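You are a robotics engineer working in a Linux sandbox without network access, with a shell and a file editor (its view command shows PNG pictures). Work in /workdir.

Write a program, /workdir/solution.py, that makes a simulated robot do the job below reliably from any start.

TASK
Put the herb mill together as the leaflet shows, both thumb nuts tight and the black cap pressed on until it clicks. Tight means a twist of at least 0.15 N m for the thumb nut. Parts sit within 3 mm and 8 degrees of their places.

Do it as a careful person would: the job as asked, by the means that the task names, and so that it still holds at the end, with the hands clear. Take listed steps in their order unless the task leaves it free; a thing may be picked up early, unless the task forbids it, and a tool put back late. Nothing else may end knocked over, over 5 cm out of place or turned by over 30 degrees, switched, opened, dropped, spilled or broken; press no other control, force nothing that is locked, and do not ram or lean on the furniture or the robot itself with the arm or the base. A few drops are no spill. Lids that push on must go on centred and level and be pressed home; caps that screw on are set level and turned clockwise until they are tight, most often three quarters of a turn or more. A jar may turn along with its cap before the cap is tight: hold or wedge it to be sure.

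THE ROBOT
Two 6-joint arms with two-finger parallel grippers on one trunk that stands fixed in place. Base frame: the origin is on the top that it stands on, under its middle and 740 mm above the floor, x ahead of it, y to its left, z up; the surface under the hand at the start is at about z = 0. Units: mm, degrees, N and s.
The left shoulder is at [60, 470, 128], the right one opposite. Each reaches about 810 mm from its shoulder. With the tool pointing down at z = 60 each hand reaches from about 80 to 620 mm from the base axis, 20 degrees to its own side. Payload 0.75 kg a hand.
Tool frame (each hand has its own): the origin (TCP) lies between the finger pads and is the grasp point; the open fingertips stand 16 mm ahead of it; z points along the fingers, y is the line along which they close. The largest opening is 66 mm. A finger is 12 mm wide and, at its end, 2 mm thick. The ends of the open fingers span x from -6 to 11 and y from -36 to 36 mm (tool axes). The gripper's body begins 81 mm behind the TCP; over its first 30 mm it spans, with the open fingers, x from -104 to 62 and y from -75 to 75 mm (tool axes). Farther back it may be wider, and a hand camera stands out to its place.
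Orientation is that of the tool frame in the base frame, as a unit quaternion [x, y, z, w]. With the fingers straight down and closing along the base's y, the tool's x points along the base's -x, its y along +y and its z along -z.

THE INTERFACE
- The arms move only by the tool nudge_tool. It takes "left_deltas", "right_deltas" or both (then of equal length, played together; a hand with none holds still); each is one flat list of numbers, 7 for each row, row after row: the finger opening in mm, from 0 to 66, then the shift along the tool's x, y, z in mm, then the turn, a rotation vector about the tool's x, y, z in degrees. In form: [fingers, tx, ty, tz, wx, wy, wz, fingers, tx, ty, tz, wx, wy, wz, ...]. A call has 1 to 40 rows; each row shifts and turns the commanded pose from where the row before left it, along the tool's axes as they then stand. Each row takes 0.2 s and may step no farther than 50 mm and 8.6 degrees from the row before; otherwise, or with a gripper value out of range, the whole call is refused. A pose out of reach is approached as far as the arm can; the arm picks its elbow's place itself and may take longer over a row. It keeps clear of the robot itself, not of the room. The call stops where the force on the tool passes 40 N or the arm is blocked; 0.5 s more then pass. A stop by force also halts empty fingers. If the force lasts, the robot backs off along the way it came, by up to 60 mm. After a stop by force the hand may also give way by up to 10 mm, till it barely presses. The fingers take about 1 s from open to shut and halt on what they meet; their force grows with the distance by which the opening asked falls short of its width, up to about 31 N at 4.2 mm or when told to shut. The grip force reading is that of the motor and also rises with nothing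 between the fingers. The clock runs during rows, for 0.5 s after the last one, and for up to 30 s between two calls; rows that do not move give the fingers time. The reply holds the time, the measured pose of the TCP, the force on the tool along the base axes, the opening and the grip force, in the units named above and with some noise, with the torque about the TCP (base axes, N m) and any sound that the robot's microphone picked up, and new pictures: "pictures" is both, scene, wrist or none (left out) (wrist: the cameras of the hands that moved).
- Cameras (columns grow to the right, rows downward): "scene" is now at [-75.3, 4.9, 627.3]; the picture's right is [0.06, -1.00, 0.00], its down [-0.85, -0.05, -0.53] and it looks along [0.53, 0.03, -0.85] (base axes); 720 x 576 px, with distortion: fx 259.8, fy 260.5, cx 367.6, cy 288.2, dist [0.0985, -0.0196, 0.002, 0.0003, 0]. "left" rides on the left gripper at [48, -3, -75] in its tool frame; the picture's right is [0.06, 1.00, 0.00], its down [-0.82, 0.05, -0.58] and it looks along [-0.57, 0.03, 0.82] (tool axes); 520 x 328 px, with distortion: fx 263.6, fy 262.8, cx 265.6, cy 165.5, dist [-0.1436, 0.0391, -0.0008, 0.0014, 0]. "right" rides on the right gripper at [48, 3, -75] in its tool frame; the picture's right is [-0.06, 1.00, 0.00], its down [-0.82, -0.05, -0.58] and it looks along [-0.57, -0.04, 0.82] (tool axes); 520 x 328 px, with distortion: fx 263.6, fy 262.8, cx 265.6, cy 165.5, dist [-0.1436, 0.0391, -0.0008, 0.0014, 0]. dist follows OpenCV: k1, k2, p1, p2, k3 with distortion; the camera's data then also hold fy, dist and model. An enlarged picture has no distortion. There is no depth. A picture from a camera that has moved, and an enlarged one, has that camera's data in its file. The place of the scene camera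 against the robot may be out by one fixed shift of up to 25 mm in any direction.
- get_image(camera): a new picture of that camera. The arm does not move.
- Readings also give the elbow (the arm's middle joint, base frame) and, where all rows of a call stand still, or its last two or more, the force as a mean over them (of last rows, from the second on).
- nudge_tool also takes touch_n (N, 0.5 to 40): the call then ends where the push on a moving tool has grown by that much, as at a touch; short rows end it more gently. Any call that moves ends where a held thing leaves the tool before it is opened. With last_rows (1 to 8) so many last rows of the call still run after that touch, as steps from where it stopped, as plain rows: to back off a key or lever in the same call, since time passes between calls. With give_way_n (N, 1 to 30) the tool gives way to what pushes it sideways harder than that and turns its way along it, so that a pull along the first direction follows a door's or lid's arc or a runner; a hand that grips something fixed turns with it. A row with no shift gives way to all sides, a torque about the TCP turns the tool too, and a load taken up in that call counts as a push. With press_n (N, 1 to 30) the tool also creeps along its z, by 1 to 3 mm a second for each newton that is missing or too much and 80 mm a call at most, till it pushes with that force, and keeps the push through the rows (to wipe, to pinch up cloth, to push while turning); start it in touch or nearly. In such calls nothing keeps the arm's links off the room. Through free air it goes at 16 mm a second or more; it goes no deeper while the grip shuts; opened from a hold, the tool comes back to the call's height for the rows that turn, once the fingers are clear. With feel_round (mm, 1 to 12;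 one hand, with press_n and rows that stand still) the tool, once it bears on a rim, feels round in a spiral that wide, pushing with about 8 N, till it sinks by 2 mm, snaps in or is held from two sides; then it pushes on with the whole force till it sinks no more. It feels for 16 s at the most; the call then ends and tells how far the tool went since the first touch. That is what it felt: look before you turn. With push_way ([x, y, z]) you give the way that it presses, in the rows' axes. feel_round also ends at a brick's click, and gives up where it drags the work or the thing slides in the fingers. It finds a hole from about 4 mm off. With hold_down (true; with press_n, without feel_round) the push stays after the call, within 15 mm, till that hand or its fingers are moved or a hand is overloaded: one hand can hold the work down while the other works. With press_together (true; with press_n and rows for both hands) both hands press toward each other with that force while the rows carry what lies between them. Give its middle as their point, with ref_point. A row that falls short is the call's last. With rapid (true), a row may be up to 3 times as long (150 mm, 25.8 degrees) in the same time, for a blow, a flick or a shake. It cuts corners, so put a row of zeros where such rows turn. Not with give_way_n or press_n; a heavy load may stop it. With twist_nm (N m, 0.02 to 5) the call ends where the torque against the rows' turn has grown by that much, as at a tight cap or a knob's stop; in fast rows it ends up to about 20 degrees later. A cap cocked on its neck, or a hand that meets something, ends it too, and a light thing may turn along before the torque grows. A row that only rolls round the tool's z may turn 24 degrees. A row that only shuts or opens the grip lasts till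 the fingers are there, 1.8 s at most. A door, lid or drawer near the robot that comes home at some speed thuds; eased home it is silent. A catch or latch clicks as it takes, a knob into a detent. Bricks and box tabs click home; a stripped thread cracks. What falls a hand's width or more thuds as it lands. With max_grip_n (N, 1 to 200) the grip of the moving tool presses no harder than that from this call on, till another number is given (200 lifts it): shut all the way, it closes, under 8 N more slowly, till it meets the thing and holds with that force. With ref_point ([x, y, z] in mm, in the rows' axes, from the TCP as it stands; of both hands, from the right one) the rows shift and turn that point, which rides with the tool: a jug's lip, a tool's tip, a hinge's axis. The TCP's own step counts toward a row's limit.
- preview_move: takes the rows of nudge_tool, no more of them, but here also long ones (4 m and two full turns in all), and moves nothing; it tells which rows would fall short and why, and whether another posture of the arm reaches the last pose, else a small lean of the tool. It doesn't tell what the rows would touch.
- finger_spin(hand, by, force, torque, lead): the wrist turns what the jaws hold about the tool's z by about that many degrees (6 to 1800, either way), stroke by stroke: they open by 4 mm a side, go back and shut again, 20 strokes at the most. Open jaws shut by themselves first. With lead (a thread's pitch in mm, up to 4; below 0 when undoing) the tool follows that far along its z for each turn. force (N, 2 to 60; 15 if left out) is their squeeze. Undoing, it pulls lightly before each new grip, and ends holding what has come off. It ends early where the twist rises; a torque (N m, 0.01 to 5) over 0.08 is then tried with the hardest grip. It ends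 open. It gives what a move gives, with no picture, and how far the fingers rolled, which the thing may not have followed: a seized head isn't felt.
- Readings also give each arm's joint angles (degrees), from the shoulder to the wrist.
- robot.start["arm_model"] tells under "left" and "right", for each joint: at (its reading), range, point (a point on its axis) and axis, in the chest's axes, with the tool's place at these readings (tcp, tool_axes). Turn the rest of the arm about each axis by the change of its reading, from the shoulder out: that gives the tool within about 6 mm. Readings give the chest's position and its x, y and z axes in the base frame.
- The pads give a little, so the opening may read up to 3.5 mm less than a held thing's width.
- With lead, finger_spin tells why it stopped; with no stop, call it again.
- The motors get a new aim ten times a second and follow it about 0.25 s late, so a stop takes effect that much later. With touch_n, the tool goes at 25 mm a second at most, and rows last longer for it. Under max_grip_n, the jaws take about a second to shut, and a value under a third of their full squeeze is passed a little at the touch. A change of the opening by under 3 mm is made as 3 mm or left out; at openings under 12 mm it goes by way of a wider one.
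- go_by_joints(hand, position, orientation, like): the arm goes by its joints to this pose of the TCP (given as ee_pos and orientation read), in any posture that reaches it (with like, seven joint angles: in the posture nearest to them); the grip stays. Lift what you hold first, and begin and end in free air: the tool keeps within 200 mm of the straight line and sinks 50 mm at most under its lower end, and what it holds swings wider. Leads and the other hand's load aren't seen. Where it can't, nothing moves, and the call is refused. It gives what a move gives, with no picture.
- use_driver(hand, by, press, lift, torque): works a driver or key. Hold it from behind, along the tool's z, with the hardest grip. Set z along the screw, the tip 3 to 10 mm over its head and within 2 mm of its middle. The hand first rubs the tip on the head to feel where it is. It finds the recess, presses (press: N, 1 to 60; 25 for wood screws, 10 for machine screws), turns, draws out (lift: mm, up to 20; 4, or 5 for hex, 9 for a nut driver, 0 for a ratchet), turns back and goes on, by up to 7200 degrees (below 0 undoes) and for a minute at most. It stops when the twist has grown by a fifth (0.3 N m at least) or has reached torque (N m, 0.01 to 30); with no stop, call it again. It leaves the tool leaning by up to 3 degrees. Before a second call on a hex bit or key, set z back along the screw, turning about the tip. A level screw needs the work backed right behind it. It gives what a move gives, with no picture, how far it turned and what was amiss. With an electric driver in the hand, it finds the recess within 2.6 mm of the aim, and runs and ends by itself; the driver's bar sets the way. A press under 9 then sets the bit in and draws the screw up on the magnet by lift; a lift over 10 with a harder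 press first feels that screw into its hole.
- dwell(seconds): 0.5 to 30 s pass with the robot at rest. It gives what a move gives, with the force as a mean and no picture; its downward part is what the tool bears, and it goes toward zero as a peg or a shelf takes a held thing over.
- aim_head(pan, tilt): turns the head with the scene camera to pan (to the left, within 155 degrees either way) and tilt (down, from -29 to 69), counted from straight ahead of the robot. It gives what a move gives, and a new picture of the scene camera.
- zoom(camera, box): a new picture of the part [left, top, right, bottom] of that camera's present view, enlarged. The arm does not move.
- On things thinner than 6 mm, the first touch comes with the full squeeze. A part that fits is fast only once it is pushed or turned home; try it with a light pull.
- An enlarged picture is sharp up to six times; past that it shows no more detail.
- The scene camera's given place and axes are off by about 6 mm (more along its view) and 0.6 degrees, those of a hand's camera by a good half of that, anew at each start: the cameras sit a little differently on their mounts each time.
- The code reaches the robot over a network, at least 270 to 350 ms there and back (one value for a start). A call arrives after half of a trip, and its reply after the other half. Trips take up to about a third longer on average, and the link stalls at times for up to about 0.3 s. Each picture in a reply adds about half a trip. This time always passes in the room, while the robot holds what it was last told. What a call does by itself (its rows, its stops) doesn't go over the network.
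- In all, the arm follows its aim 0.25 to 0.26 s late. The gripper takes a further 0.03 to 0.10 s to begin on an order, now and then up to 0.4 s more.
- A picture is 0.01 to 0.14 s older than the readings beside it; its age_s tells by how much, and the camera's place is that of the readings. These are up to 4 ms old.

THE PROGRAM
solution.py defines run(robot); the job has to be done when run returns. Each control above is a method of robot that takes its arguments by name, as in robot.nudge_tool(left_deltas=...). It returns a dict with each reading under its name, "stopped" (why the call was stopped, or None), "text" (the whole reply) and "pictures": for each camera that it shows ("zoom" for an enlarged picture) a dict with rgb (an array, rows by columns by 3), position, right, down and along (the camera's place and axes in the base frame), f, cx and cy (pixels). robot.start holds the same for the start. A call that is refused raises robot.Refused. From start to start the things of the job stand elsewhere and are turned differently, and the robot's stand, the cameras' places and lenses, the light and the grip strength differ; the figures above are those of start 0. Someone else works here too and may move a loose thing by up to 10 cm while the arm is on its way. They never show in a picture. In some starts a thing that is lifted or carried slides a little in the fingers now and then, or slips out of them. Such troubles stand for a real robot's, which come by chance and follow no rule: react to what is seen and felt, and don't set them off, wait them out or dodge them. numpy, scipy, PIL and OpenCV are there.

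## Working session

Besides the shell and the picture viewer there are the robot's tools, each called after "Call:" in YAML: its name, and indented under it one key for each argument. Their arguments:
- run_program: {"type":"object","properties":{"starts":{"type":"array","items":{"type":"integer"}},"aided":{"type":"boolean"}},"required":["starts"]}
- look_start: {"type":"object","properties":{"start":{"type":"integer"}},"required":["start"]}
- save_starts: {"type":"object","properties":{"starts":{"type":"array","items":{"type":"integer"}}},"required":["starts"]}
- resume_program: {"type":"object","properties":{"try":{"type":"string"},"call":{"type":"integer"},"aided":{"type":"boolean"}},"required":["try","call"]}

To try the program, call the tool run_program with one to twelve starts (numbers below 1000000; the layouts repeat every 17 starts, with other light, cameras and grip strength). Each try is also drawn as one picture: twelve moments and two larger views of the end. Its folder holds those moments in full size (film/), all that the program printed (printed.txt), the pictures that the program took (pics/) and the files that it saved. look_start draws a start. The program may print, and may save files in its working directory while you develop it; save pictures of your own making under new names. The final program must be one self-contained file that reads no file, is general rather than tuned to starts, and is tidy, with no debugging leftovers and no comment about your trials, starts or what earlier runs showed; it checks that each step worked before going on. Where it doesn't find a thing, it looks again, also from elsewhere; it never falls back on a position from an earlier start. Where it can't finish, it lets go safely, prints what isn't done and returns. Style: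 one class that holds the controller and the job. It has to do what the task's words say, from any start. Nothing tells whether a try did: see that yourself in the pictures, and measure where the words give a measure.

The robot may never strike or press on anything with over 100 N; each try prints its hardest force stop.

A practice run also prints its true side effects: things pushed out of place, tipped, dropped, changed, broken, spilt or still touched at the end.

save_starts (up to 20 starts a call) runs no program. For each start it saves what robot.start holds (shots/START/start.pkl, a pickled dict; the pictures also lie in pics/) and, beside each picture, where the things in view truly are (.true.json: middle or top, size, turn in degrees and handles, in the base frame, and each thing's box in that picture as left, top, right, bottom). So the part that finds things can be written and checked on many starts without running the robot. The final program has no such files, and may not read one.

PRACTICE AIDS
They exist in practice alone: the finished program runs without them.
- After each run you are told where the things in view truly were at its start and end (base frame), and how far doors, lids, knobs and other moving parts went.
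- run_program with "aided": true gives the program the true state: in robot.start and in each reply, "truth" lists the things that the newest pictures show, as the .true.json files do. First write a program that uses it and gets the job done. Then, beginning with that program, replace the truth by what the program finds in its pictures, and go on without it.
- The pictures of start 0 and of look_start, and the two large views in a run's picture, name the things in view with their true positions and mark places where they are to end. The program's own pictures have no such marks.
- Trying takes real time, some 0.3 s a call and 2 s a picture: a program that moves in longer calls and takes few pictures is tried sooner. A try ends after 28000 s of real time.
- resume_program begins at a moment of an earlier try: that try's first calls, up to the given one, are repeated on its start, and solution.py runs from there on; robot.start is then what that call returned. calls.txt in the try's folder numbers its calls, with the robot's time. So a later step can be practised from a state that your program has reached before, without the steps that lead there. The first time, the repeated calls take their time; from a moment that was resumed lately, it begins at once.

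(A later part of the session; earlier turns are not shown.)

```bash
cd /workdir/dev; cat src/20_shapes.py; ls ../runs/064_start127/pics | awk 'NR%1==0' | grep -E '^0?(6[6-9][0-9]|7[0-3][0-9])' | head -60; cat mm.py
```

```text
# ------------------------------------------------- the mill and its parts

STUD_Y, SPINDLE_TOP, FLOOR, PLATE, REST_TOP = 60.0, 168.0, 7.0, 67.1, 22.0
ORDER = ["spindle", "ring", "hopper", "first nut", "second nut", "lid", "collar", "crank", "cap", "box"]
KIND = {"hopper": "hopper", "box": "box", "lid": "lid", "spindle rest": "rest", "crank": "crank", "ring": "ring",
        "spindle": "spindle", "collar": "collar", "first nut": "nut", "second nut": "nut", "cap": "cap"}
LIKENESS = {"hopper": 0.7, "box": 0.72, "lid": 0.68, "rest": 0.74, "crank": 0.73, "ring": 0.7, "spindle": 0.73,
            "collar": 0.73, "nut": 0.74, "cap": 0.77}      # the least share of a thing's edges that must fit
EVIDENCE = {"hopper": 250, "box": 200, "lid": 100, "crank": 130, "ring": 80, "spindle": 70,
            "collar": 60, "nut": 33, "cap": 38}      # the least evidence for a fallen part


def mill_lofts():
    corner = np.arctan2(76, 54)
    angle = np.r_[np.linspace(-corner, corner, 13)[:-1], np.linspace(corner, np.pi - corner, 9)[:-1]]
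    ways = np.c_[np.cos(np.r_[angle, angle + np.pi]), np.sin(np.r_[angle, angle + np.pi])]
    rim = 1 / np.max(np.abs(ways) / [54, 76], 1)[:, None]
    plate = np.array([np.c_[ways * r, np.full(len(ways), z)] for r, z in (
        (19.5, 57.9), (rim, 57.9), (rim, 67.1), (27.9, 67.1), (27.9, 74.5), (24.5, 74.5), (23.5, 73.5),
        (23.5, 67.4), (19.5, 67.4), (19.5, 57.9))])
    wall = block(-49.5, 50, 30.1, 44.7, 6.5, 57.9)
    stud = lathe([(8.6, 67.1), (8.1, 75.3), (3.1, 75.3), (3.1, 87.4), (2.5, 88), (0, 88)], (0, STUD_Y), 24)
    return [plate, wall, mirrored(wall), stud, mirrored(stud), block(-77.9, 55.8, -56, 56, 0, 6.5),
            block(-11.9, 11.9, -78.2, 78.2, 0, 2.1), block(-49.5, -39, -30.1, 30.1, 48, 57.9),
            lathe([(9.3, 50), (9.3, 67.8), (5.6, 67.8), (3.8, 66), (3.8, 50)], sides=32)]


def spindle_lofts():
    return [lathe([(0, 0), (2.7, 0), (3.7, 1), (3.7, 15.1), (14.9, 15.1), (6.1, 35.4), (4.8, 35.4), (4.8, 92.6),
                   (4.1, 93.4), (0, 93.4)], sides=32),
            lathe([(4.5, 93.4), (4.5, 105.1), (3, 106.4), (0, 106.4)], sides=6, phase=30),
            lathe([(3, 106.4), (3, 114), (2, 115), (0, 115)], sides=24)]


def hopper_lofts():
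    ear = prism(tongue(25, STUD_Y, 9.55), 0, 5.9)
    hole = lathe([(3.21, 5.91), (3.2, 5.91), (3.2, 0)], (STUD_Y, 0), 20)
    bridge = block(9.3, 34, -2.8, 2.8, 42, 45.7)
    return [lathe([(25, 0), (28.1, 0), (28.1, 12.1), (20.7, 12.4), (36.1, 35.9), (36.1, 48), (33.1, 48),
                   (33.1, 35.9), (17.7, 12.4), (25, 0)]),
            lathe([(4.9, 36), (10.3, 36), (10.3, 48), (4.9, 48), (4.9, 36)], sides=24),
            *[loft * [s, s, 1] for loft in (ear, hole, bridge) for s in (1, -1)]]


def crank_lofts():
    return [lathe([(0, 0), (9.1, 0), (9.1, 12), (0, 12)], sides=32), block(7, 65.2, -5.6, 5.6, 0.1, 3.1),
            lathe([(4.56, 12.01), (4.55, 12.01), (4.55, 9)], sides=6, phase=30),
            lathe([(5.9, 3.1), (5.9, 8.6), (10.85, 17.3), (10.85, 28), (6, 33), (0, 33)], (57.6, 0), 32)]


def box_lofts():
    def ring(front, back, side, cut, z):
        return [(front, -side, z), (back - 2.3 * cut, -side, z), (back, cut - side, z), (back, side - cut, z),
                (back - 2.3 * cut, side, z), (front, side, z)]

    knob = lathe([(0, -52.5), (7.1, -52.5), (7.7, -51.9), (7.7, -42.6), (3.8, -42.6), (3.8, -35.5)], (0, 20), 20)
    return [closed(*[ring(-35.5, 52.5, 29, 2.6, z) for z in (0, 38)],
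                   *[ring(-27.3, 46.6, 24.9, 0.1, z) for z in (38, 4.8)]), knob[..., [2, 0, 1]]]


def leaflet_lofts():
    return [closed(oblong(-96, -93, -210, 210, 1), oblong(53, 56, -210, 210, 265)), block(-90, 96, -210, 210, 0, 2)]


LOFTS = {
    "mill": mill_lofts(), "leaflet": leaflet_lofts(), "spindle": spindle_lofts(), "hopper": hopper_lofts(),
    "crank": crank_lofts(), "box": box_lofts(),
    "rest": [block(-32, 32, -32, 32, 0, REST_TOP), lathe([(4.51, 22.01), (4.5, 22.01), (4.5, 17)])],
    "ring": [lathe([(16.5, 0), (23, 0), (23, 19), (22, 20), (17.4, 20), (12.9, 11.8), (16.5, 0)])],
    "nut": [lathe([(3.85, 0), (7.2, 0), (7.2, 4.3), (11.6, 4.3), (11.6, 14), (3.2, 14), (3.2, 0.7), (3.85, 0)])],
    "lid": [lathe([(5.2, 0), (37, 0), (37, 3), (12.1, 3), (12.1, 15), (5.2, 15), (5.2, 0)])],
    "collar": [lathe([(5.15, 0), (16.3, 0), (16.3, 10), (6.3, 10), (5.15, 8.8), (5.15, 0)])],
    "cap": [lathe([(3.1, 5), (3.1, 1.1), (4.2, 0), (8.8, 0), (8.8, 11.4), (5, 15), (0, 15)])],
}
SHAPES = {kind: solid(lofts, {"mill": 1.5, "leaflet": 4}.get(kind, 1)) for kind, lofts in LOFTS.items()}
SPACING = {kind: {"mill": 4.5, "leaflet": 10}.get(kind, 3) for kind in SHAPES}
CLOUDS = {kind: surface(shape, SPACING[kind]) for kind, shape in SHAPES.items()}
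# For each part that is held about its axis: the width there, the height of the grip from above and from
# below, the lowest height for the fingertips, and the best lean of the hand (below 0 its camera is on top).
GRIPS = {"spindle": (9.6, 66, 66, 45, 24), "ring": (46, 15, 4, 8.6, 16), "hopper": (20.6, 43.5, 6, 36, -16),
         "nut": (23.2, 9, 7.5, 3.5, 0), "lid": (24.2, 10, 7, 4.4, -24), "collar": (33.3, 6.5, 3.5, 1.4, -24),
         "crank": (16, 7.5, 4, 1.6, -24), "cap": (17.5, 8, 3.5, 2, -24)}
# The height of each part in its place, and the heights above that at which it meets a hole or a pin.
SEATS = {"spindle": (52.7, [15.1]), "ring": (67.5, [100, 7]), "hopper": (76, [56, 12]), "nut": (82, [6]),
         "lid": (124, [44]), "collar": (139, [29]), "crank": (149, [19, 10]), "cap": (161, [7])}
BOX_DEPTH = 88.0    # how far the box goes into the mill
KNOB = np.array([-53.0, 0.0, 20.0])     # the end of the box's knob
BOX_END = np.array([52.5, 0.0, 0.0])    # the middle of the box's rear lower edge
CRANK_KNOB = np.array([57.6, 0.0, 22.6])    # the middle of the crank's knob
STROKE = 40.0       # how far the fingers can turn a nut beside the hopper
TWIST = 0.19        # N m that a nut has to withstand; 0.15 counts as tight
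PERIOD = {"box": 360, "crank": 360, "leaflet": 360, "hopper": 180, "rest": 90}     # of the looks of what is not round


# ------------------------------------------------------------ the gripper

def finger_rings(opening, thickness):
    return np.array([[(-33, 7, -54), (36, 7, -54), (36, 21, -54), (-33, 21, -54)],
                     [(-15.6, 3.1, -14), (15.5, 3.1, -14), (15.5, thickness[0], -14), (-15.6, thickness[1], -14)],
                     [(-4.5, 0, 16), (5.7, 0, 16), (5.7, thickness[2], 16), (-4.5, thickness[2], 16)]]
                    ) + [0, opening / 2, 0]


def finger_solid(opening):
    """The fingers as their own camera sees them; only the edges near the tips are kept."""
    finger = closed(*finger_rings(opening, (5.7, 14.9, 0.55)))
    shape = solid([finger, mirrored(finger)], 0.7)
    near = shape.points[:, 2] > -13.9
    for field in ("points", "along", "left", "right", "crease", "length"):
        setattr(shape, field, getattr(shape, field)[near])
    return shape


@lru_cache(maxsize=None)
def hand_hull(opening):
    """Six-sided blocks that enclose the hand, as planes in the tool's frame; its body has room to spare."""
    rings = finger_rings(opening, (11.5, 11.5, 2))
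    rail = [[(-x, y, -103), (-x, y, -79), (x, y, -79), (x, y, -103)] for x, y in ((36, 0), (26, 77))]
    half = [closed(*rings[:2]), closed(*rings[1:]), block(-28, 28, opening / 2, opening / 2 + 28, -79, -52), closed(*rail)]
    lofts = [*half, *map(mirrored, half), block(30, 71, -17, 17, -107, -69),
             block(-113, -30, -28, 28, -159, -95), block(-43, 43, -41, 41, -240, -103)]
    shape = solid(lofts, 1000)
    keep = np.tile(np.isin(np.arange(12), (0, 4, 5, 6, 7, 8)), len(lofts))
    normals = shape.normals[keep]
    return Record(normals=normals.astype(np.float32),
                  corners=np.concatenate([loft[1:3].reshape(-1, 3) for loft in lofts]),
                  levels=np.max(shape.faces[keep] @ normals[..., None], (1, 2)).astype(np.float32))


def hull_gap(hull, pose, cloud):
    """How far the hull, at the pose, keeps from the points."""
    points = (cloud - pose[:3, 3].astype(np.float32)) @ pose[:3, :3].astype(np.float32)
    points = points[np.all((points > hull.corners.min(0) - 30) & (points < hull.corners.max(0) + 30), 1)]
    heights = hull.normals @ points.T - hull.levels[:, None]
    return float(heights.reshape(len(heights) // 6, 6, -1).max(1).min(initial=30))


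def slot(depth, slope=0.0):
    """The box's pose with its rear end this far into the mill.

    With a slope it comes from above and from one side (the left if above 0), and straightens as it goes in.
    """
    angle = slope * min(20, 13.5 * np.exp(-depth / 30))
    return frame([depth - 49.5, 0, FLOOR], turn(UP * -0.65 * angle) @ turn([0, abs(angle), 0])) @ frame(-BOX_END)


def in_slot(pose, depth):
    """Whether a box in this pose is in its slot, at least so deep."""
    return slot(depth)[0, 3] < pose[0, 3] < 0 and abs(pose[1, 3]) < 8 and abs(heading(pose[:3, 0])) < 12 and slant(pose) < 12


def gripping(place, axes, past):
    """The tool's pose with the fingertips this far past a place."""
    return frame(place + axes[:, 2] * (past - 16), axes)


def touching_knob(axes, short=0.0):
    """The pose, in the box's frame, in which the shut fingers touch the end of its knob, drawn back by short.

    Fingers that lean toward it lie against it with their sides, so that their thin tips do not dig in.
    """
    tool = gripping(KNOB, axes, np.clip(4 + 28 * axes[0, 2], 3, 13.5) - short)
    while hull_gap(hand_hull(0), tool, CLOUDS["box"]) < 0:
        tool = frame([-1, 0, 0]) @ tool
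    return tool


def seat_at(pose, *passes, cost=0):
    return Record(pose=pose, passes=passes, cost=cost)


def period(kind, pose):
    """The turn on the table after which a thing looks the same again; 0 if every turn does."""
    return PERIOD.get(kind, 0) if abs(pose[2, 2]) > 0.98 else 360


def twins(kind):
    """The turns about its own axis that leave a round part as it is."""
    return np.array([HOME] if kind in PERIOD else [upright([0, 0, 0], yaw) for yaw in range(0, 360, 15)])


@lru_cache(maxsize=None)
def stances(kind):
    """The poses in which a part can rest on the table and that look unlike each other, the upright one first."""
    found, cloud = [HOME], CLOUDS[kind]
    faces = np.unique(ConvexHull(SHAPES[kind].faces.reshape(-1, 3)).equations.round(4), axis=0)
    heights = -(faces[:, :3] @ cloud.mean(0) + faces[:, 3])
    for face, height in sorted(zip(faces, heights), key=lambda entry: entry[1]):
        foot, down = cloud.mean(0) + height * face[:3], unit(face[:3])
        if kind not in PERIOD:
            down = np.array([norm(down[:2]), 0, down[2]])
        axes = turn([0, 180 - slant(frame(axes=np.tile(down, (3, 1)))), 0]) @ turn(UP * -heading(down))
        if np.all(faces[:, :3] @ foot + faces[:, 3] < 0.02) and all(axes[2] @ other[2, :3] < 0.95 for other in found):
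            found.append(frame(UP * -(cloud @ axes[2]).min(), axes))
    return [stance for stance in found if stance[2, 3] < 54 and abs(wrap(slant(stance), 90)) < 35
            and (kind != "collar" or slant(stance) < 170)]      # the collar is the same either way up


def resting(kind, pose):
    """The steady stances to put a part down in that lead no farther from upright than its pose is."""
    if kind == "spindle":       # it topples from its tip
        return stances(kind)[1:]
    return [stance for stance in stances(kind)
            if slant(stance) < slant(pose) + 20 and (70 < slant(stance) < 100 or abs(stance[2, 2]) > 0.85)]


def box_grasps(fallen):
    """Grasps across the box, and on its front wall."""
    for lean, yaw in product(range(-175, 176, 7), (0, 180)):
        steep = max(0, min(abs(lean), 180 - abs(lean)) - 40) / 15
        if abs(lean) < 65:
            yield from ((gripping([x, 0, 26], pointing(yaw, lean), 8), 58, 66, steep) for x in (-28, -16))
            yield from ((gripping([-31.4, y, 34.5], pointing(yaw + 90, lean), 4), 8.2, 20, 2 + steep) for y in (-14, 0, 14))
        elif fallen:
            yield gripping([-16, 0, 12], pointing(yaw, lean), 6), 58, 66, steep


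def round_grasps(kind, fallen):
    """Grasps across a part's axis; to right a fallen part, also from its side and from below."""
    width, above, below, floor, best = GRIPS[kind]
    yaws = {"crank": range(30, 360, 60), "hopper": range(0, 360, 15)}.get(kind, [0])    # the crank's hub has six flats
    ways = [(range(0, 57, 8), yaws, width, UP * above, above - floor)]
    if fallen:
        ways += [((48, 56) * (floor > 2), yaws, width, UP * above, above - 1.5),
                 ((90,), yaws, width, UP * (above + below) / 2, np.inf),
                 ((116, 124, 132, 140, 160, 180), yaws, 56.2 if kind == "hopper" else width, UP * below,
                  min(CLOUDS[kind][:, 2].max() - below - 1.5, 9))]
    if fallen and kind == "crank":
        ways += [(range(0, 181, 12), range(0, 360, 30), 21.7, CRANK_KNOB, 9)]
    for leans, yaws, width, place, room in ways:
        for lean, yaw in product(leans, yaws):
            across, along = np.sin(np.radians(lean)), abs(np.cos(np.radians(lean)))
            past = min((room - 5.7 * across) / along,
                       max((width / 2 - 1.5 - 5.7 * along) / across, 4) if across > 0.7 else 16)
            for way in {lean, -lean}:
                yield (gripping(place, pointing(yaw, way), past), width, min(width + 14, 66),
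                       min(abs(way - best), 80) / 20 + (lean > 45) + 0.2 * max(0, 4 - past))


@lru_cache(maxsize=None)
def grasps(kind, fallen=False):
    """The ways to hold a part: the tool's pose in the part's frame, the width held and the opening before."""
    cloud, usable = CLOUDS[kind].astype(np.float32), []
    for pose, width, opening, cost in box_grasps(fallen) if kind == "box" else round_grasps(kind, fallen):
        if all(hull_gap(hand_hull(opening), pose @ frame(UP * -back), cloud) > 0.8 for back in (0, 12, 25)):
            cramped = max(0, 6 - hull_gap(hand_hull(opening + 2), raised(pose, 5), cloud))
            usable.append(Record(pose=pose, width=width, opening=opening, cost=cost + 0.5 * cramped))
    return usable
666_zoom.json
666_zoom.png
669_zoom.json
669_zoom.png
671_zoom.json
671_zoom.png
675_zoom.json
675_zoom.png
677_zoom.json
677_zoom.png
679_zoom.json
679_zoom.png
680_zoom.json
680_zoom.png
694_zoom.json
694_zoom.png
697_zoom.json
697_zoom.png
700_zoom.json
700_zoom.png
704_zoom.json
704_zoom.png
706_zoom.json
706_zoom.png
710_zoom.json
710_zoom.png
714_zoom.json
714_zoom.png
716_zoom.json
716_zoom.png
722_zoom.json
722_zoom.png
724_zoom.json
724_zoom.png
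727_zoom.json
727_zoom.png
728_zoom.json
728_zoom.png
import sys,glob,numpy as np
from PIL import Image
from mont import mont
F=[]
for a in sys.argv[3:]:
    run,pat=a.split(':')
    for n in pat.split(','): F+=sorted(glob.glob('/workdir/runs/%s/o%04d_*.jpg'%(run,int(n))))[-1:] if n.isdigit() else sorted(glob.glob('/workdir/runs/%s/%s'%(run,n)))
mont([np.array(Image.open(f).convert('RGB')) for f in F],'/workdir/m.png',int(sys.argv[1]),int(sys.argv[2]),[f.split('/')[-1] for f in F])
```

```bash
cd /workdir/dev; ls ../runs/064_start127/o0{66,67,68,69,70,71,72}* ; python3 mm.py 3 600 064_start127:670,671,715,716,692,691
```

```text
../runs/064_start127/o0665_regard.jpg
../runs/064_start127/o0667_orient.jpg
../runs/064_start127/o0670_orient.jpg
../runs/064_start127/o0671_regard.jpg
../runs/064_start127/o0691_orient.jpg
../runs/064_start127/o0692_regard.jpg
../runs/064_start127/o0715_orient.jpg
../runs/064_start127/o0716_regard.jpgls: cannot access '../runs/064_start127/o068*': No such file or directory
ls: cannot access '../runs/064_start127/o070*': No such file or directory
ls: cannot access '../runs/064_start127/o072*': No such file or directory
```

View /workdir/m.png

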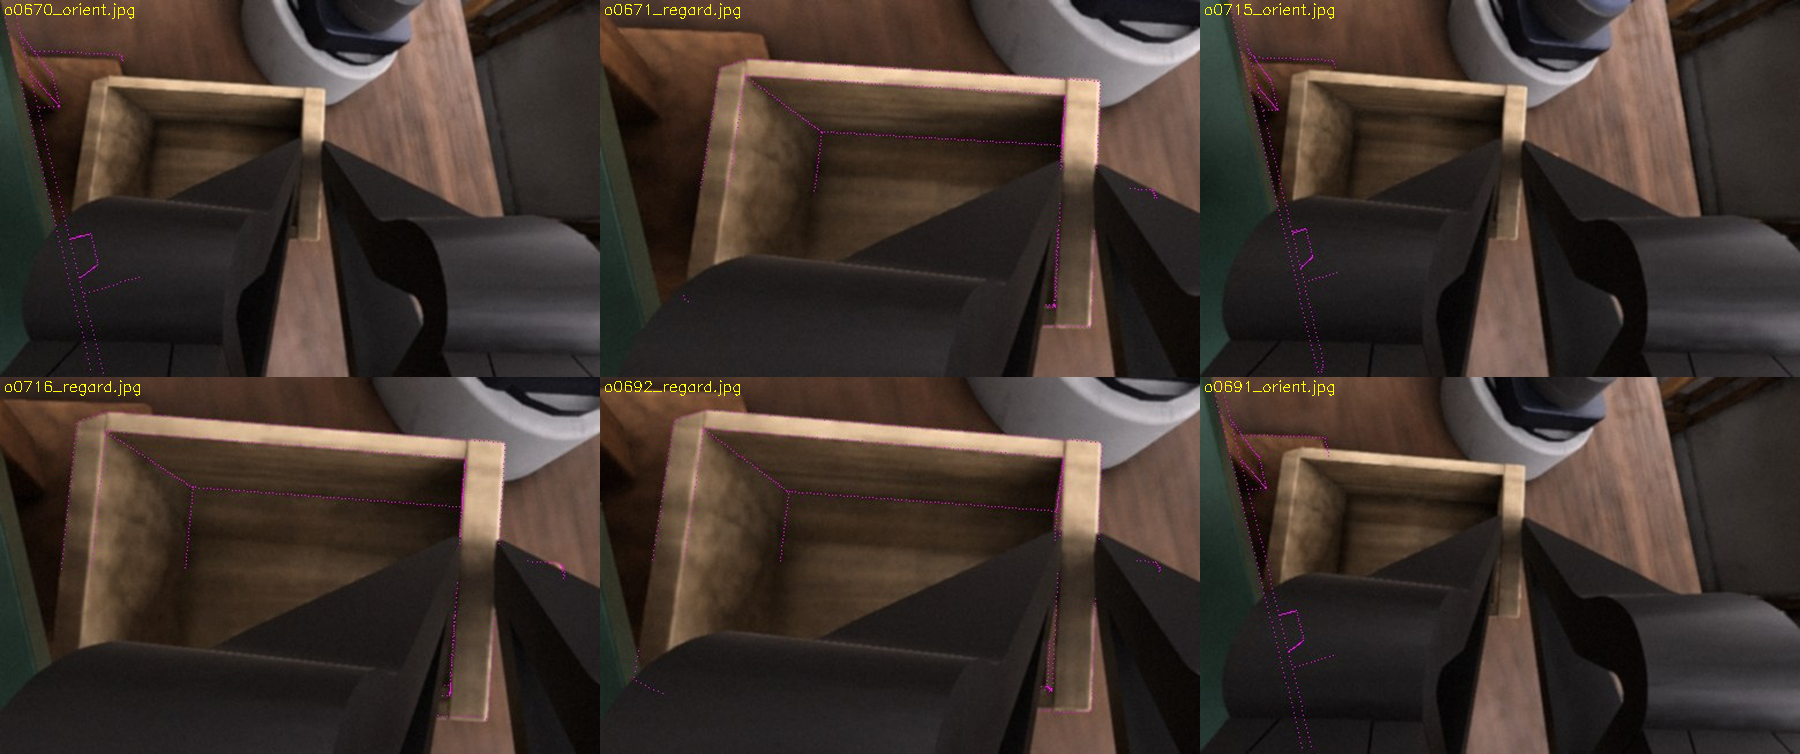

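```bash
cd /workdir/dev; cat src/70_handling.py
```

```text
    # ----------------------------------------------------------- planning

    def strains(self, arm, tools):
        """The arm's strain at each of many poses of the tool; infinite where the hand would meet the table."""
        lowest = (tools[..., 2, :3] @ hand_hull(0).corners.T).min(-1) + tools[..., 2, 3]
        return np.where(lowest > 0.5, strain(self.joints(arm, tools), LEEWAY * self.cramped), np.inf)

    def awkwardness(self, arm, tools, opening, room, spare=0.0):
        """How strained and cramped the arm is at the tool's poses and on its way back from the first of them.

        It is infinite where the arm cannot be there; so much (mm) of its hull's spare room may be used up, at a cost.
        """
        tools = np.array([*tools, *[tools[0] @ frame(UP * -back) for back in (20, 45)]])
        postures, lack = self.joints(arm, tools), 0.0
        worst = strain(postures, LEEWAY * self.cramped).max()
        if worst == np.inf or np.abs(postures - postures[0]).max() > 100:
            return np.inf
        for q in postures:
            lack = max(lack, 0.5 - self.gap(arm, q, room, opening))
            if lack > spare:
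                return np.inf
        gap = min(hull_gap(hand_hull(round(opening + 2)), raised(tool, 7), room.cloud) for tool in tools)
        return worst + 0.3 * max(0, 8 - gap) + 4 * lack

    def misgiving(self, name, arm, tool):
        """A cost for holding the hand much as it was held in earlier attempts at this part."""
        return 2 * sum(tried.name == name and tried.side == arm.side and tried.way @ tool[:3, 2] > 0.94
                       for tried in self.tried)

    def holds(self, name, seats, choices):
        """The hands and grasps that can have a part at one of the seats, each with its best seat; the best first.

        A seat has the part's pose there, the poses that it passes on its way in, and a cost.
        """
        room, found = self.surroundings([name]), []
        poses, costs = np.array([(seat.pose, *seat.passes) for seat in seats]), np.array([seat.cost for seat in seats])
        for arm, grasp in product(self.arms, choices if seats else ()):
            tools, best = poses @ grasp.pose, Record(cost=np.inf)
            bounds = 2 * self.strains(arm, tools).max(1) + costs + grasp.cost
            for k in np.argsort(bounds):
                if bounds[k] >= best.cost:
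                    break
                cost = (2 * self.awkwardness(arm, tools[k], grasp.opening, room) + costs[k] + grasp.cost
                        + self.misgiving(name, arm, tools[k, 0]))
                if cost < best.cost:
                    best = Record(arm=arm, grasp=grasp, seat=seats[k], cost=cost)
            if best.cost < np.inf:
                found.append(best)
        return sorted(found, key=lambda hold: hold.cost)

    def best_hold(self, name, holds, pose, room):
        """The best of the holds that also suits the part in this pose, or in one just like it; or None."""
        if not holds:
            return None
        starts, best = pose @ twins(KIND[name]), Record(cost=np.inf)
        tools = starts @ np.array([[hold.grasp.pose] for hold in holds])
        bounds = np.where([[hold.arm is self.arms[0]] for hold in holds], *[self.strains(arm, tools) for arm in self.arms])
        bounds += [[hold.cost] for hold in holds]
        for k in np.argsort(bounds, None):
            if bounds.flat[k] >= best.cost:
                break
            hold, start = holds[k // len(starts)], starts[k % len(starts)]
            tool, opening = start @ hold.grasp.pose, hold.grasp.opening
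            cost = (hold.cost + self.awkwardness(hold.arm, [tool], opening, room)
                    + 0.7 * max(0, 4 - hull_gap(hand_hull(round(opening)), tool, room.cloud)))
            if cost < best.cost:
                best = Record(arm=hold.arm, grasp=hold.grasp, start=start, seat=hold.seat, cost=cost)
        return best if best.cost < np.inf else None

    def seats(self, name):
        """The poses that a part may have in its place, each with those that it passes on the way."""
        kind = KIND[name]
        height, gates = SEATS[kind]
        taken = [self.things[other].pose[1, 3] for other in self.fitted if KIND[other] == "nut"]
        places = [y for y in (STUD_Y, -STUD_Y) if y not in taken] if kind == "nut" else [0]
        swing = {"nut": STROKE / 2, "crank": 33}.get(kind, 0)
        yaws = {"hopper": (90, -90), "crank": (-90,)}.get(kind, range(0, 360, 15))
        return [seat_at(upright([0, y, height], yaw), upright([0, y, self.over(name)], yaw),
                        *[upright([0, y, height], yaw + way * swing) for way in (1, -1) if swing])
                for y, yaw in product(places, yaws)]

    @staticmethod
    def over(name):
        """The height at which a part is brought over its place."""
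        height, gates = SEATS[KIND[name]]
        return max(height + gates[0], SPINDLE_TOP * (name == "hopper")) + 14

    def free_spots(self, name):
        """Places on the table with room for a part, the handiest for both arms first."""
        room, radius = self.surroundings([name]), norm(CLOUDS[KIND[name]][:, :2]).max()
        low = cKDTree(room.cloud[room.cloud[:, 2] < 130, :2])
        spots = carry(self.base, [(x, y, 0) for x in range(140, 531, 30) for y in range(-390, 391, 30)])
        gaps = low.query(spots[:, :2])[0] - radius
        reach = np.max([norm(spots - carry(self.base, SHOULDER * [1, sign, 0])) for sign in (1, -1)], 0)
        return [spots[k] for k in np.argsort(reach - 2 * np.minimum(gaps, 45)) if gaps[k] > 18]

    def stops(self, name, holds, stance):
        """Seats on the table, in the stance and well spread, from which one of the holds can take a part up."""
        room, found, used = self.surroundings([name]), [], []
        for spot in self.free_spots(name):
            if len(used) == 16 or any(norm(spot - other) < 15 + 7 * len(used) for other in used):
                continue
            poses = [upright(spot, yaw) @ stance for yaw in range(0, 360 if period(KIND[name], stance) else 1, 30)]
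            plans = [plan for plan in (self.best_hold(name, holds, pose, room) for pose in poses) if plan]
            found += [seat_at(twin, cost=plan.cost + slant(stance) / 10)
                      for plan in plans for twin in plan.start @ twins(KIND[name])]
            if plans:
                used.append(spot)
        return found

    def plan_relay(self, name, holds):
        """The best way to put a part down anew, so that one of the holds can follow at once or after more such moves."""
        kind, start = KIND[name], self.things[name].pose
        fallen = slant(start) > 20 or kind == "spindle"
        for _ in range(4 if fallen else 2):
            stops = [stop for stance in resting(kind, start) for stop in self.stops(name, holds, stance)]
            holds = self.holds(name, stops, grasps(kind, fallen))
            plan = self.best_hold(name, holds, start, self.surroundings([name]))
            if plan:
                return plan
        self.vacant.append(self.things.pop(name).pose[:3, 3])       # something else may have been taken for it
        raise Stuck(f"no hand can bring the {name} to its place")

    # ---------------------------------------------------- taking and putting

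    def inspect(self, arm, name, reach):
        """Measure the pose of a part that stands before the hand."""
        thing = self.things[name]
        view = self.look(arm, carry(thing.pose, CLOUDS[thing.kind]), reach + 5)
        others = self.in_the_way(view, thing.pose[:3, 3], [name])
        found = refine(view, thing.kind, polish(view, thing.kind, thing.pose, reach, reach, others).pose, others,
                       (3, 3, 2, 0.6, 0.6, 3), (9, 7, 5, 4, 3, 2, 1.5))
        if found.quality < LIKENESS[thing.kind] - 0.2:
            self.vacant.append(self.things.pop(name).pose[:3, 3])
            raise Trouble(f"the {name} is not where it was")
        error = thing.pose[2, 3] - found.pose[2, 3]     # the part's height is known better than the hand's
        thing.pose, arm.local = raised(found.pose, error), raised(arm.local, error)

    def approach(self, name, plan):
        """Bring the open fingers round a part with the planned hand and grasp."""
        arm, grasp, thing = plan.arm, plan.grasp, self.things[name]
        self.park(self.other(arm))
        self.set_fingers(arm, grasp.opening)
        self.travel(arm, thing.pose @ grasp.pose @ frame(UP * -45))
        self.inspect(arm, name, 14)
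        self.slide(arm, thing.pose @ grasp.pose @ frame(UP * -18))
        self.inspect(arm, name, 4)
        self.slide(arm, thing.pose @ grasp.pose, 4)
        self.settle(arm, thing.pose @ grasp.pose, UP * 12, 1.0, 1.0)

    def grasp(self, name, plan):
        arm, grasp, thing = plan.arm, plan.grasp, self.things[name]
        self.approach(name, plan)
        self.set_fingers(arm, 0)
        if not -4.5 < self.width(arm) - grasp.width < 2:
            self.let_go(arm, grasp.opening)
            raise Trouble(f"the fingers missed the {name}")
        in_hand = inverse(self.tool(arm)) @ thing.pose
        in_hand[1, 3] -= carry(in_hand @ grasp.pose, UP * 12)[1]
        arm.held = Record(name=name, kind=thing.kind, pose=in_hand, grasp=grasp, origin=thing.pose)
        del self.things[name]

    def lift(self, arm):
        """Raise the held part; it is first drawn off the spindle, out of the slot or from under the mill's plate."""
        pose, tool, rise = self.load(arm), self.tool(arm), 25
        if arm.held.kind == "box" and in_slot(pose, -10):
            self.bring(arm, frame(AHEAD * (slot(-12) - pose)[0, 3]) @ pose, free=False)
        elif norm(pose[:2, 3]) < 25 and pose[2, 3] > 40:
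            rise = max(rise, self.over(arm.held.name) - pose[2, 3])
        elif carry(pose, CLOUDS[arm.held.kind])[:, 2].min() < 12:
            room = self.surroundings()

            def space(shift):
                return min(self.clearance(arm, self.joints(arm, frame(shift + UP * h) @ tool), room) for h in (12, 25, 45))

            if space(0) < 5:
                aside = max((turn(UP * way) @ AHEAD * 20 for way in range(0, 360, 30)),
                            key=lambda shift: space(shift) + space(shift / 2))
                self.slide(arm, raised(tool, 4), 2, free=False)
                self.slide(arm, frame(aside + UP * 5) @ tool, 4, free=False)
        self.slide(arm, raised(self.tool(arm), rise), 4, free=False)

    def load(self, arm):
        """The pose of the part in the hand."""
        return self.tool(arm) @ arm.held.pose

    def regard(self, arm):
        """Measure how the part lies in the fingers. Returns whether it shows there."""
        held, tool, pose = arm.held, self.tool(arm), self.load(arm)
        grip = tool @ frame(UP * 12, turn([90, 0, 0]))
        for slip, swing in ((5, 14), (26, 40)):
            view = self.look(arm, carry(pose, CLOUDS[held.kind]), slip + 2)
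            others = view.screens + ([(self.assembly(), HOME)] if norm(pose[:2, 3]) < 110 else [])
            found = refine(view, held.kind, pose, others, (1.5, 1.5, 0.5, 0.5, 0.5, 1), (14, 9, 7, 5, 3, 2, 1.5), grip)
            for plane, reach, turns in [(grip, slip, swing)] + [(pose, 2, 32)] * (held.kind in ("crank", "hopper")):
                moved = refine(view, held.kind, polish(view, held.kind, pose, reach, turns, others, plane).pose, others,
                               (2, 2, 0.5, 1, 1, 4), (9, 7, 5, 3, 2, 1.5), plane)
                far = norm((moved.pose - pose)[:3, 3]) > 12
                if moved.quality > max(found.quality + 0.04, far * (LIKENESS[held.kind] - 0.1)):
                    found = moved
            if found.quality > LIKENESS[held.kind] - 0.05:
                break
        shows = found.quality > LIKENESS[held.kind] - 0.25
        if shows:
            held.pose = inverse(tool) @ found.pose
        return shows

    def bring(self, arm, pose, step=4.0, **options):
        self.slide(arm, pose @ inverse(arm.held.pose), step, **options)

    def let_go(self, arm, opening):
        """Open the fingers and draw the hand back; what it held stays where it is."""
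        if arm.held:
            self.things[arm.held.name] = Record(kind=arm.held.kind, pose=self.load(arm))
        arm.held = None
        self.set_fingers(arm, opening)
        self.slide(arm, self.tool(arm) @ frame(UP * -45), 5, free=False)

    def put_down(self, arm, pose):
        """Set the held part down on the table."""
        name = arm.held.name
        self.travel(arm, raised(pose, 25) @ inverse(arm.held.pose))
        self.regard(arm)
        self.bring(arm, raised(pose, -3), 3, free=False)
        self.let_go(arm, arm.held.grasp.opening)
        self.things[name].pose = frame((self.things[name].pose - pose)[:3, 3] * [1, 1, 0]) @ pose
        self.inspect(arm, name, 8)

    def take(self, name, plan):
        self.things[name].pose = plan.start
        self.grasp(name, plan)
        self.lift(plan.arm)
        self.regard(plan.arm)

    def fetch(self, name, seats, choices):
        """Take up a part so that it can go to one of the seats, passing it on by the table if need be."""
        endings = self.holds(name, seats, choices)
        for _ in range(5):
            plan = self.best_hold(name, endings, self.things[name].pose, self.surroundings([name]))
            if plan:
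                self.take(name, plan)
                self.tried.append(Record(name=name, side=plan.arm.side, way=(plan.seat.pose @ plan.grasp.pose)[:3, 2]))
                return plan
            plan = self.plan_relay(name, endings)
            self.take(name, plan)
            self.put_down(plan.arm, plan.seat.pose)
        raise Stuck(f"no hand can bring the {name} to its place")

    # ------------------------------------------------------- at the mill

    def assembly(self):
        return merged([(SHAPES[self.things[name].kind], self.things[name].pose) for name in ["mill", *self.fitted]])

    def orient(self, arm, *points):
        """Take a picture of the mill and of the points, and correct the arm's idea of its place from it."""
        points = [block(-54, 54, -76, 76, 67, 67).reshape(-1, 3), UP[None] * 175, *points]
        solids = [(SHAPES[self.things[name].kind], self.things[name].pose) for name in self.loose()
                  if norm(self.things[name].pose[:2, 3]) < 110]
        if arm and arm.held:
            points.append(carry(self.load(arm), CLOUDS[arm.held.kind]))
            solids.append((SHAPES[arm.held.kind], self.load(arm)))
        view = self.look(arm, np.concatenate(points), 4)
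        found = resect(view, view.pose, self.assembly(), 4, view.screens + solids, (2, 0.5))
        if found.quality > 0.5:
            if arm:
                arm.local = shifted(HOME, difference(found.pose @ inverse(view.pose) @ arm.local, HOME))
                view.screens = [(view.screens[0][0], self.tool(arm))]
            view.pose = found.pose
        return view

    def check_load(self, arm):
        """Measure the held part against the mill."""
        self.orient(arm)
        if not self.regard(arm):
            raise Trouble(f"the {arm.held.name} does not show in the fingers")

    def height(self, arm, seat):
        """How far the held part is above the seat."""
        return self.load(arm)[2, 3] - seat[2, 3]

    def bear(self, arm, force, path=(), **options):
        """Have the robot press straight down with the force, while the arm follows the path."""
        aims = [q + joints_for(arm.side, arm.aim) - arm.q for q in path]
        self.play(arm, aims, 4, press_n=force, push_way=(-arm.aim[2, :3]).tolist(), **options)
        self.take_up_aim(arm)

    def wiggle(self, arm, seat, angle):
        """Turn the held part to and fro about its axis while it bears down, and end at the seat's heading."""
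        level = raised(seat, self.height(arm, seat))
        poses = [self.tool(arm)] + [level @ upright([0, 0, 0], way * angle) @ inverse(arm.held.pose)
                                    for way in (0, 1, 0, -1, 0)]
        self.bear(arm, 3, [q for a, b in zip(poses, poses[1:]) for q in self.line(arm, a, b, 1.5)])

    def sinking(self, arm):
        """How the held part moves for a degree of the shoulder."""
        return self.base[:3, :3] @ jacobian(arm.side, arm.q + arm.errors[3:9], arm.held.pose[:3, 3])[:3, 1]

    def line_up(self, arm, pose):
        """Hold the part just clear of the pose, where the shoulder alone can lower it there."""
        way = self.sinking(arm)
        over = frame(4 * way / way[2]) @ pose
        self.bring(arm, over, free=False)
        self.check_load(arm)
        self.settle(arm, over @ inverse(arm.held.pose), arm.held.pose[:3, 3], 0.5, 1.5)

    def descend(self, arm, height, force):
        """Lower the held part with the shoulder alone, so that the other joints stay put, and press on."""
        shoulder, aim = np.eye(6)[1], joints_for(arm.side, arm.aim)
        end = arm.q + shoulder * (height - self.load(arm)[2, 3]) / self.sinking(arm)[2]
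        step = shoulder * (end + self.lag(arm, end, shoulder) - aim)
        aims = [aim + step * k / 6 for k in range(1, 7)]
        if self.play(arm, aims + [aims[-1], aims[-1] + self.give(arm, UP * -force)]):
            self.take_up_aim(arm)

    def enter(self, arm, seat, gate, tactics):
        """Lower the held part past the height above its seat at which it has to find a hole or a pin.

        Where it stays on the rim, the tactics are tried in turn: to feel round, or to wiggle by an angle.
        """
        for _ in range(4):
            self.line_up(arm, raised(seat, gate))
            self.descend(arm, seat[2, 3] + gate - 2.5, 3)
            for tactic in tactics:
                if self.height(arm, seat) < gate - 2.5:
                    return
                if tactic == "feel":
                    self.bear(arm, 4, feel_round=3)
                else:
                    self.wiggle(arm, seat, tactic)
            if self.height(arm, seat) < gate - 2.5:
                return
        raise Trouble(f"the {arm.held.name} does not find its way onto the mill")

    def confirm(self, arm, name, seat):
        """Look at a part that was let go of, and count it as fitted if it sits in its place."""
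        view, thing = self.orient(arm, carry(seat, CLOUDS[KIND[name]])), self.things[name]
        others = view.screens + [(self.assembly(), HOME)]
        sags = (0, 4, 8) if name == "crank" else (0,)      # the crank hangs in its play until the cap is on
        found = max((refine(view, thing.kind, seat @ frame(axes=turn([0, sag, 0])), others, (0.6, 0.6, 3, 3, 3, 3),
                            (12, 9, 7, 5, 4, 3, 2, 1.5)) for sag in sags), key=lambda trial: trial.quality)
        thing.pose = found.pose
        miss = difference(found.pose, seat)
        if found.quality < 0.5 or norm(miss[:3]) > 2.5 + max(sags) / 6 or norm(miss[3:]) > 5 + max(sags):
            raise Trouble(f"the {name} does not sit in its place")
        thing.pose = found.pose if name == "crank" else seat
        self.fitted.append(name)

    def carry_over(self, name, choices):
        """Take a part and hold it over its place."""
        plan = self.fetch(name, self.seats(name), choices)
        arm, seat = plan.arm, plan.seat.pose
        self.travel(arm, raised(seat, self.over(name) - seat[2, 3]) @ inverse(arm.held.pose))
        self.orient(arm)
        return arm, seat

    def set_on(self, name):
        """Bring a part over the mill and lower it onto its seat."""
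        arm, seat = self.carry_over(name, grasps(KIND[name]))
        gates = SEATS[KIND[name]][1]
        for gate in gates:
            last = {"hopper": ("feel", 2.5), "crank": (15, 33)}.get(name) if gate == gates[-1] else None
            self.enter(arm, seat, gate, last or ("feel",))
        self.bring(arm, raised(seat, -1), 3, push=UP * -4)
        for angle in {"hopper": (2.5, 2.5), "crank": (15, 33, 33)}.get(name, (8, 8)):
            if self.height(arm, seat) > 2.3:
                self.wiggle(arm, seat, angle)
        if name == "crank" and self.height(arm, seat) > 5:      # the other parts slide home by their weight
            raise Trouble("the crank sticks on the spindle")
        self.follow(arm, [arm.q], free=False)
        self.let_go(arm, arm.held.grasp.opening)
        self.confirm(arm, name, seat)
```

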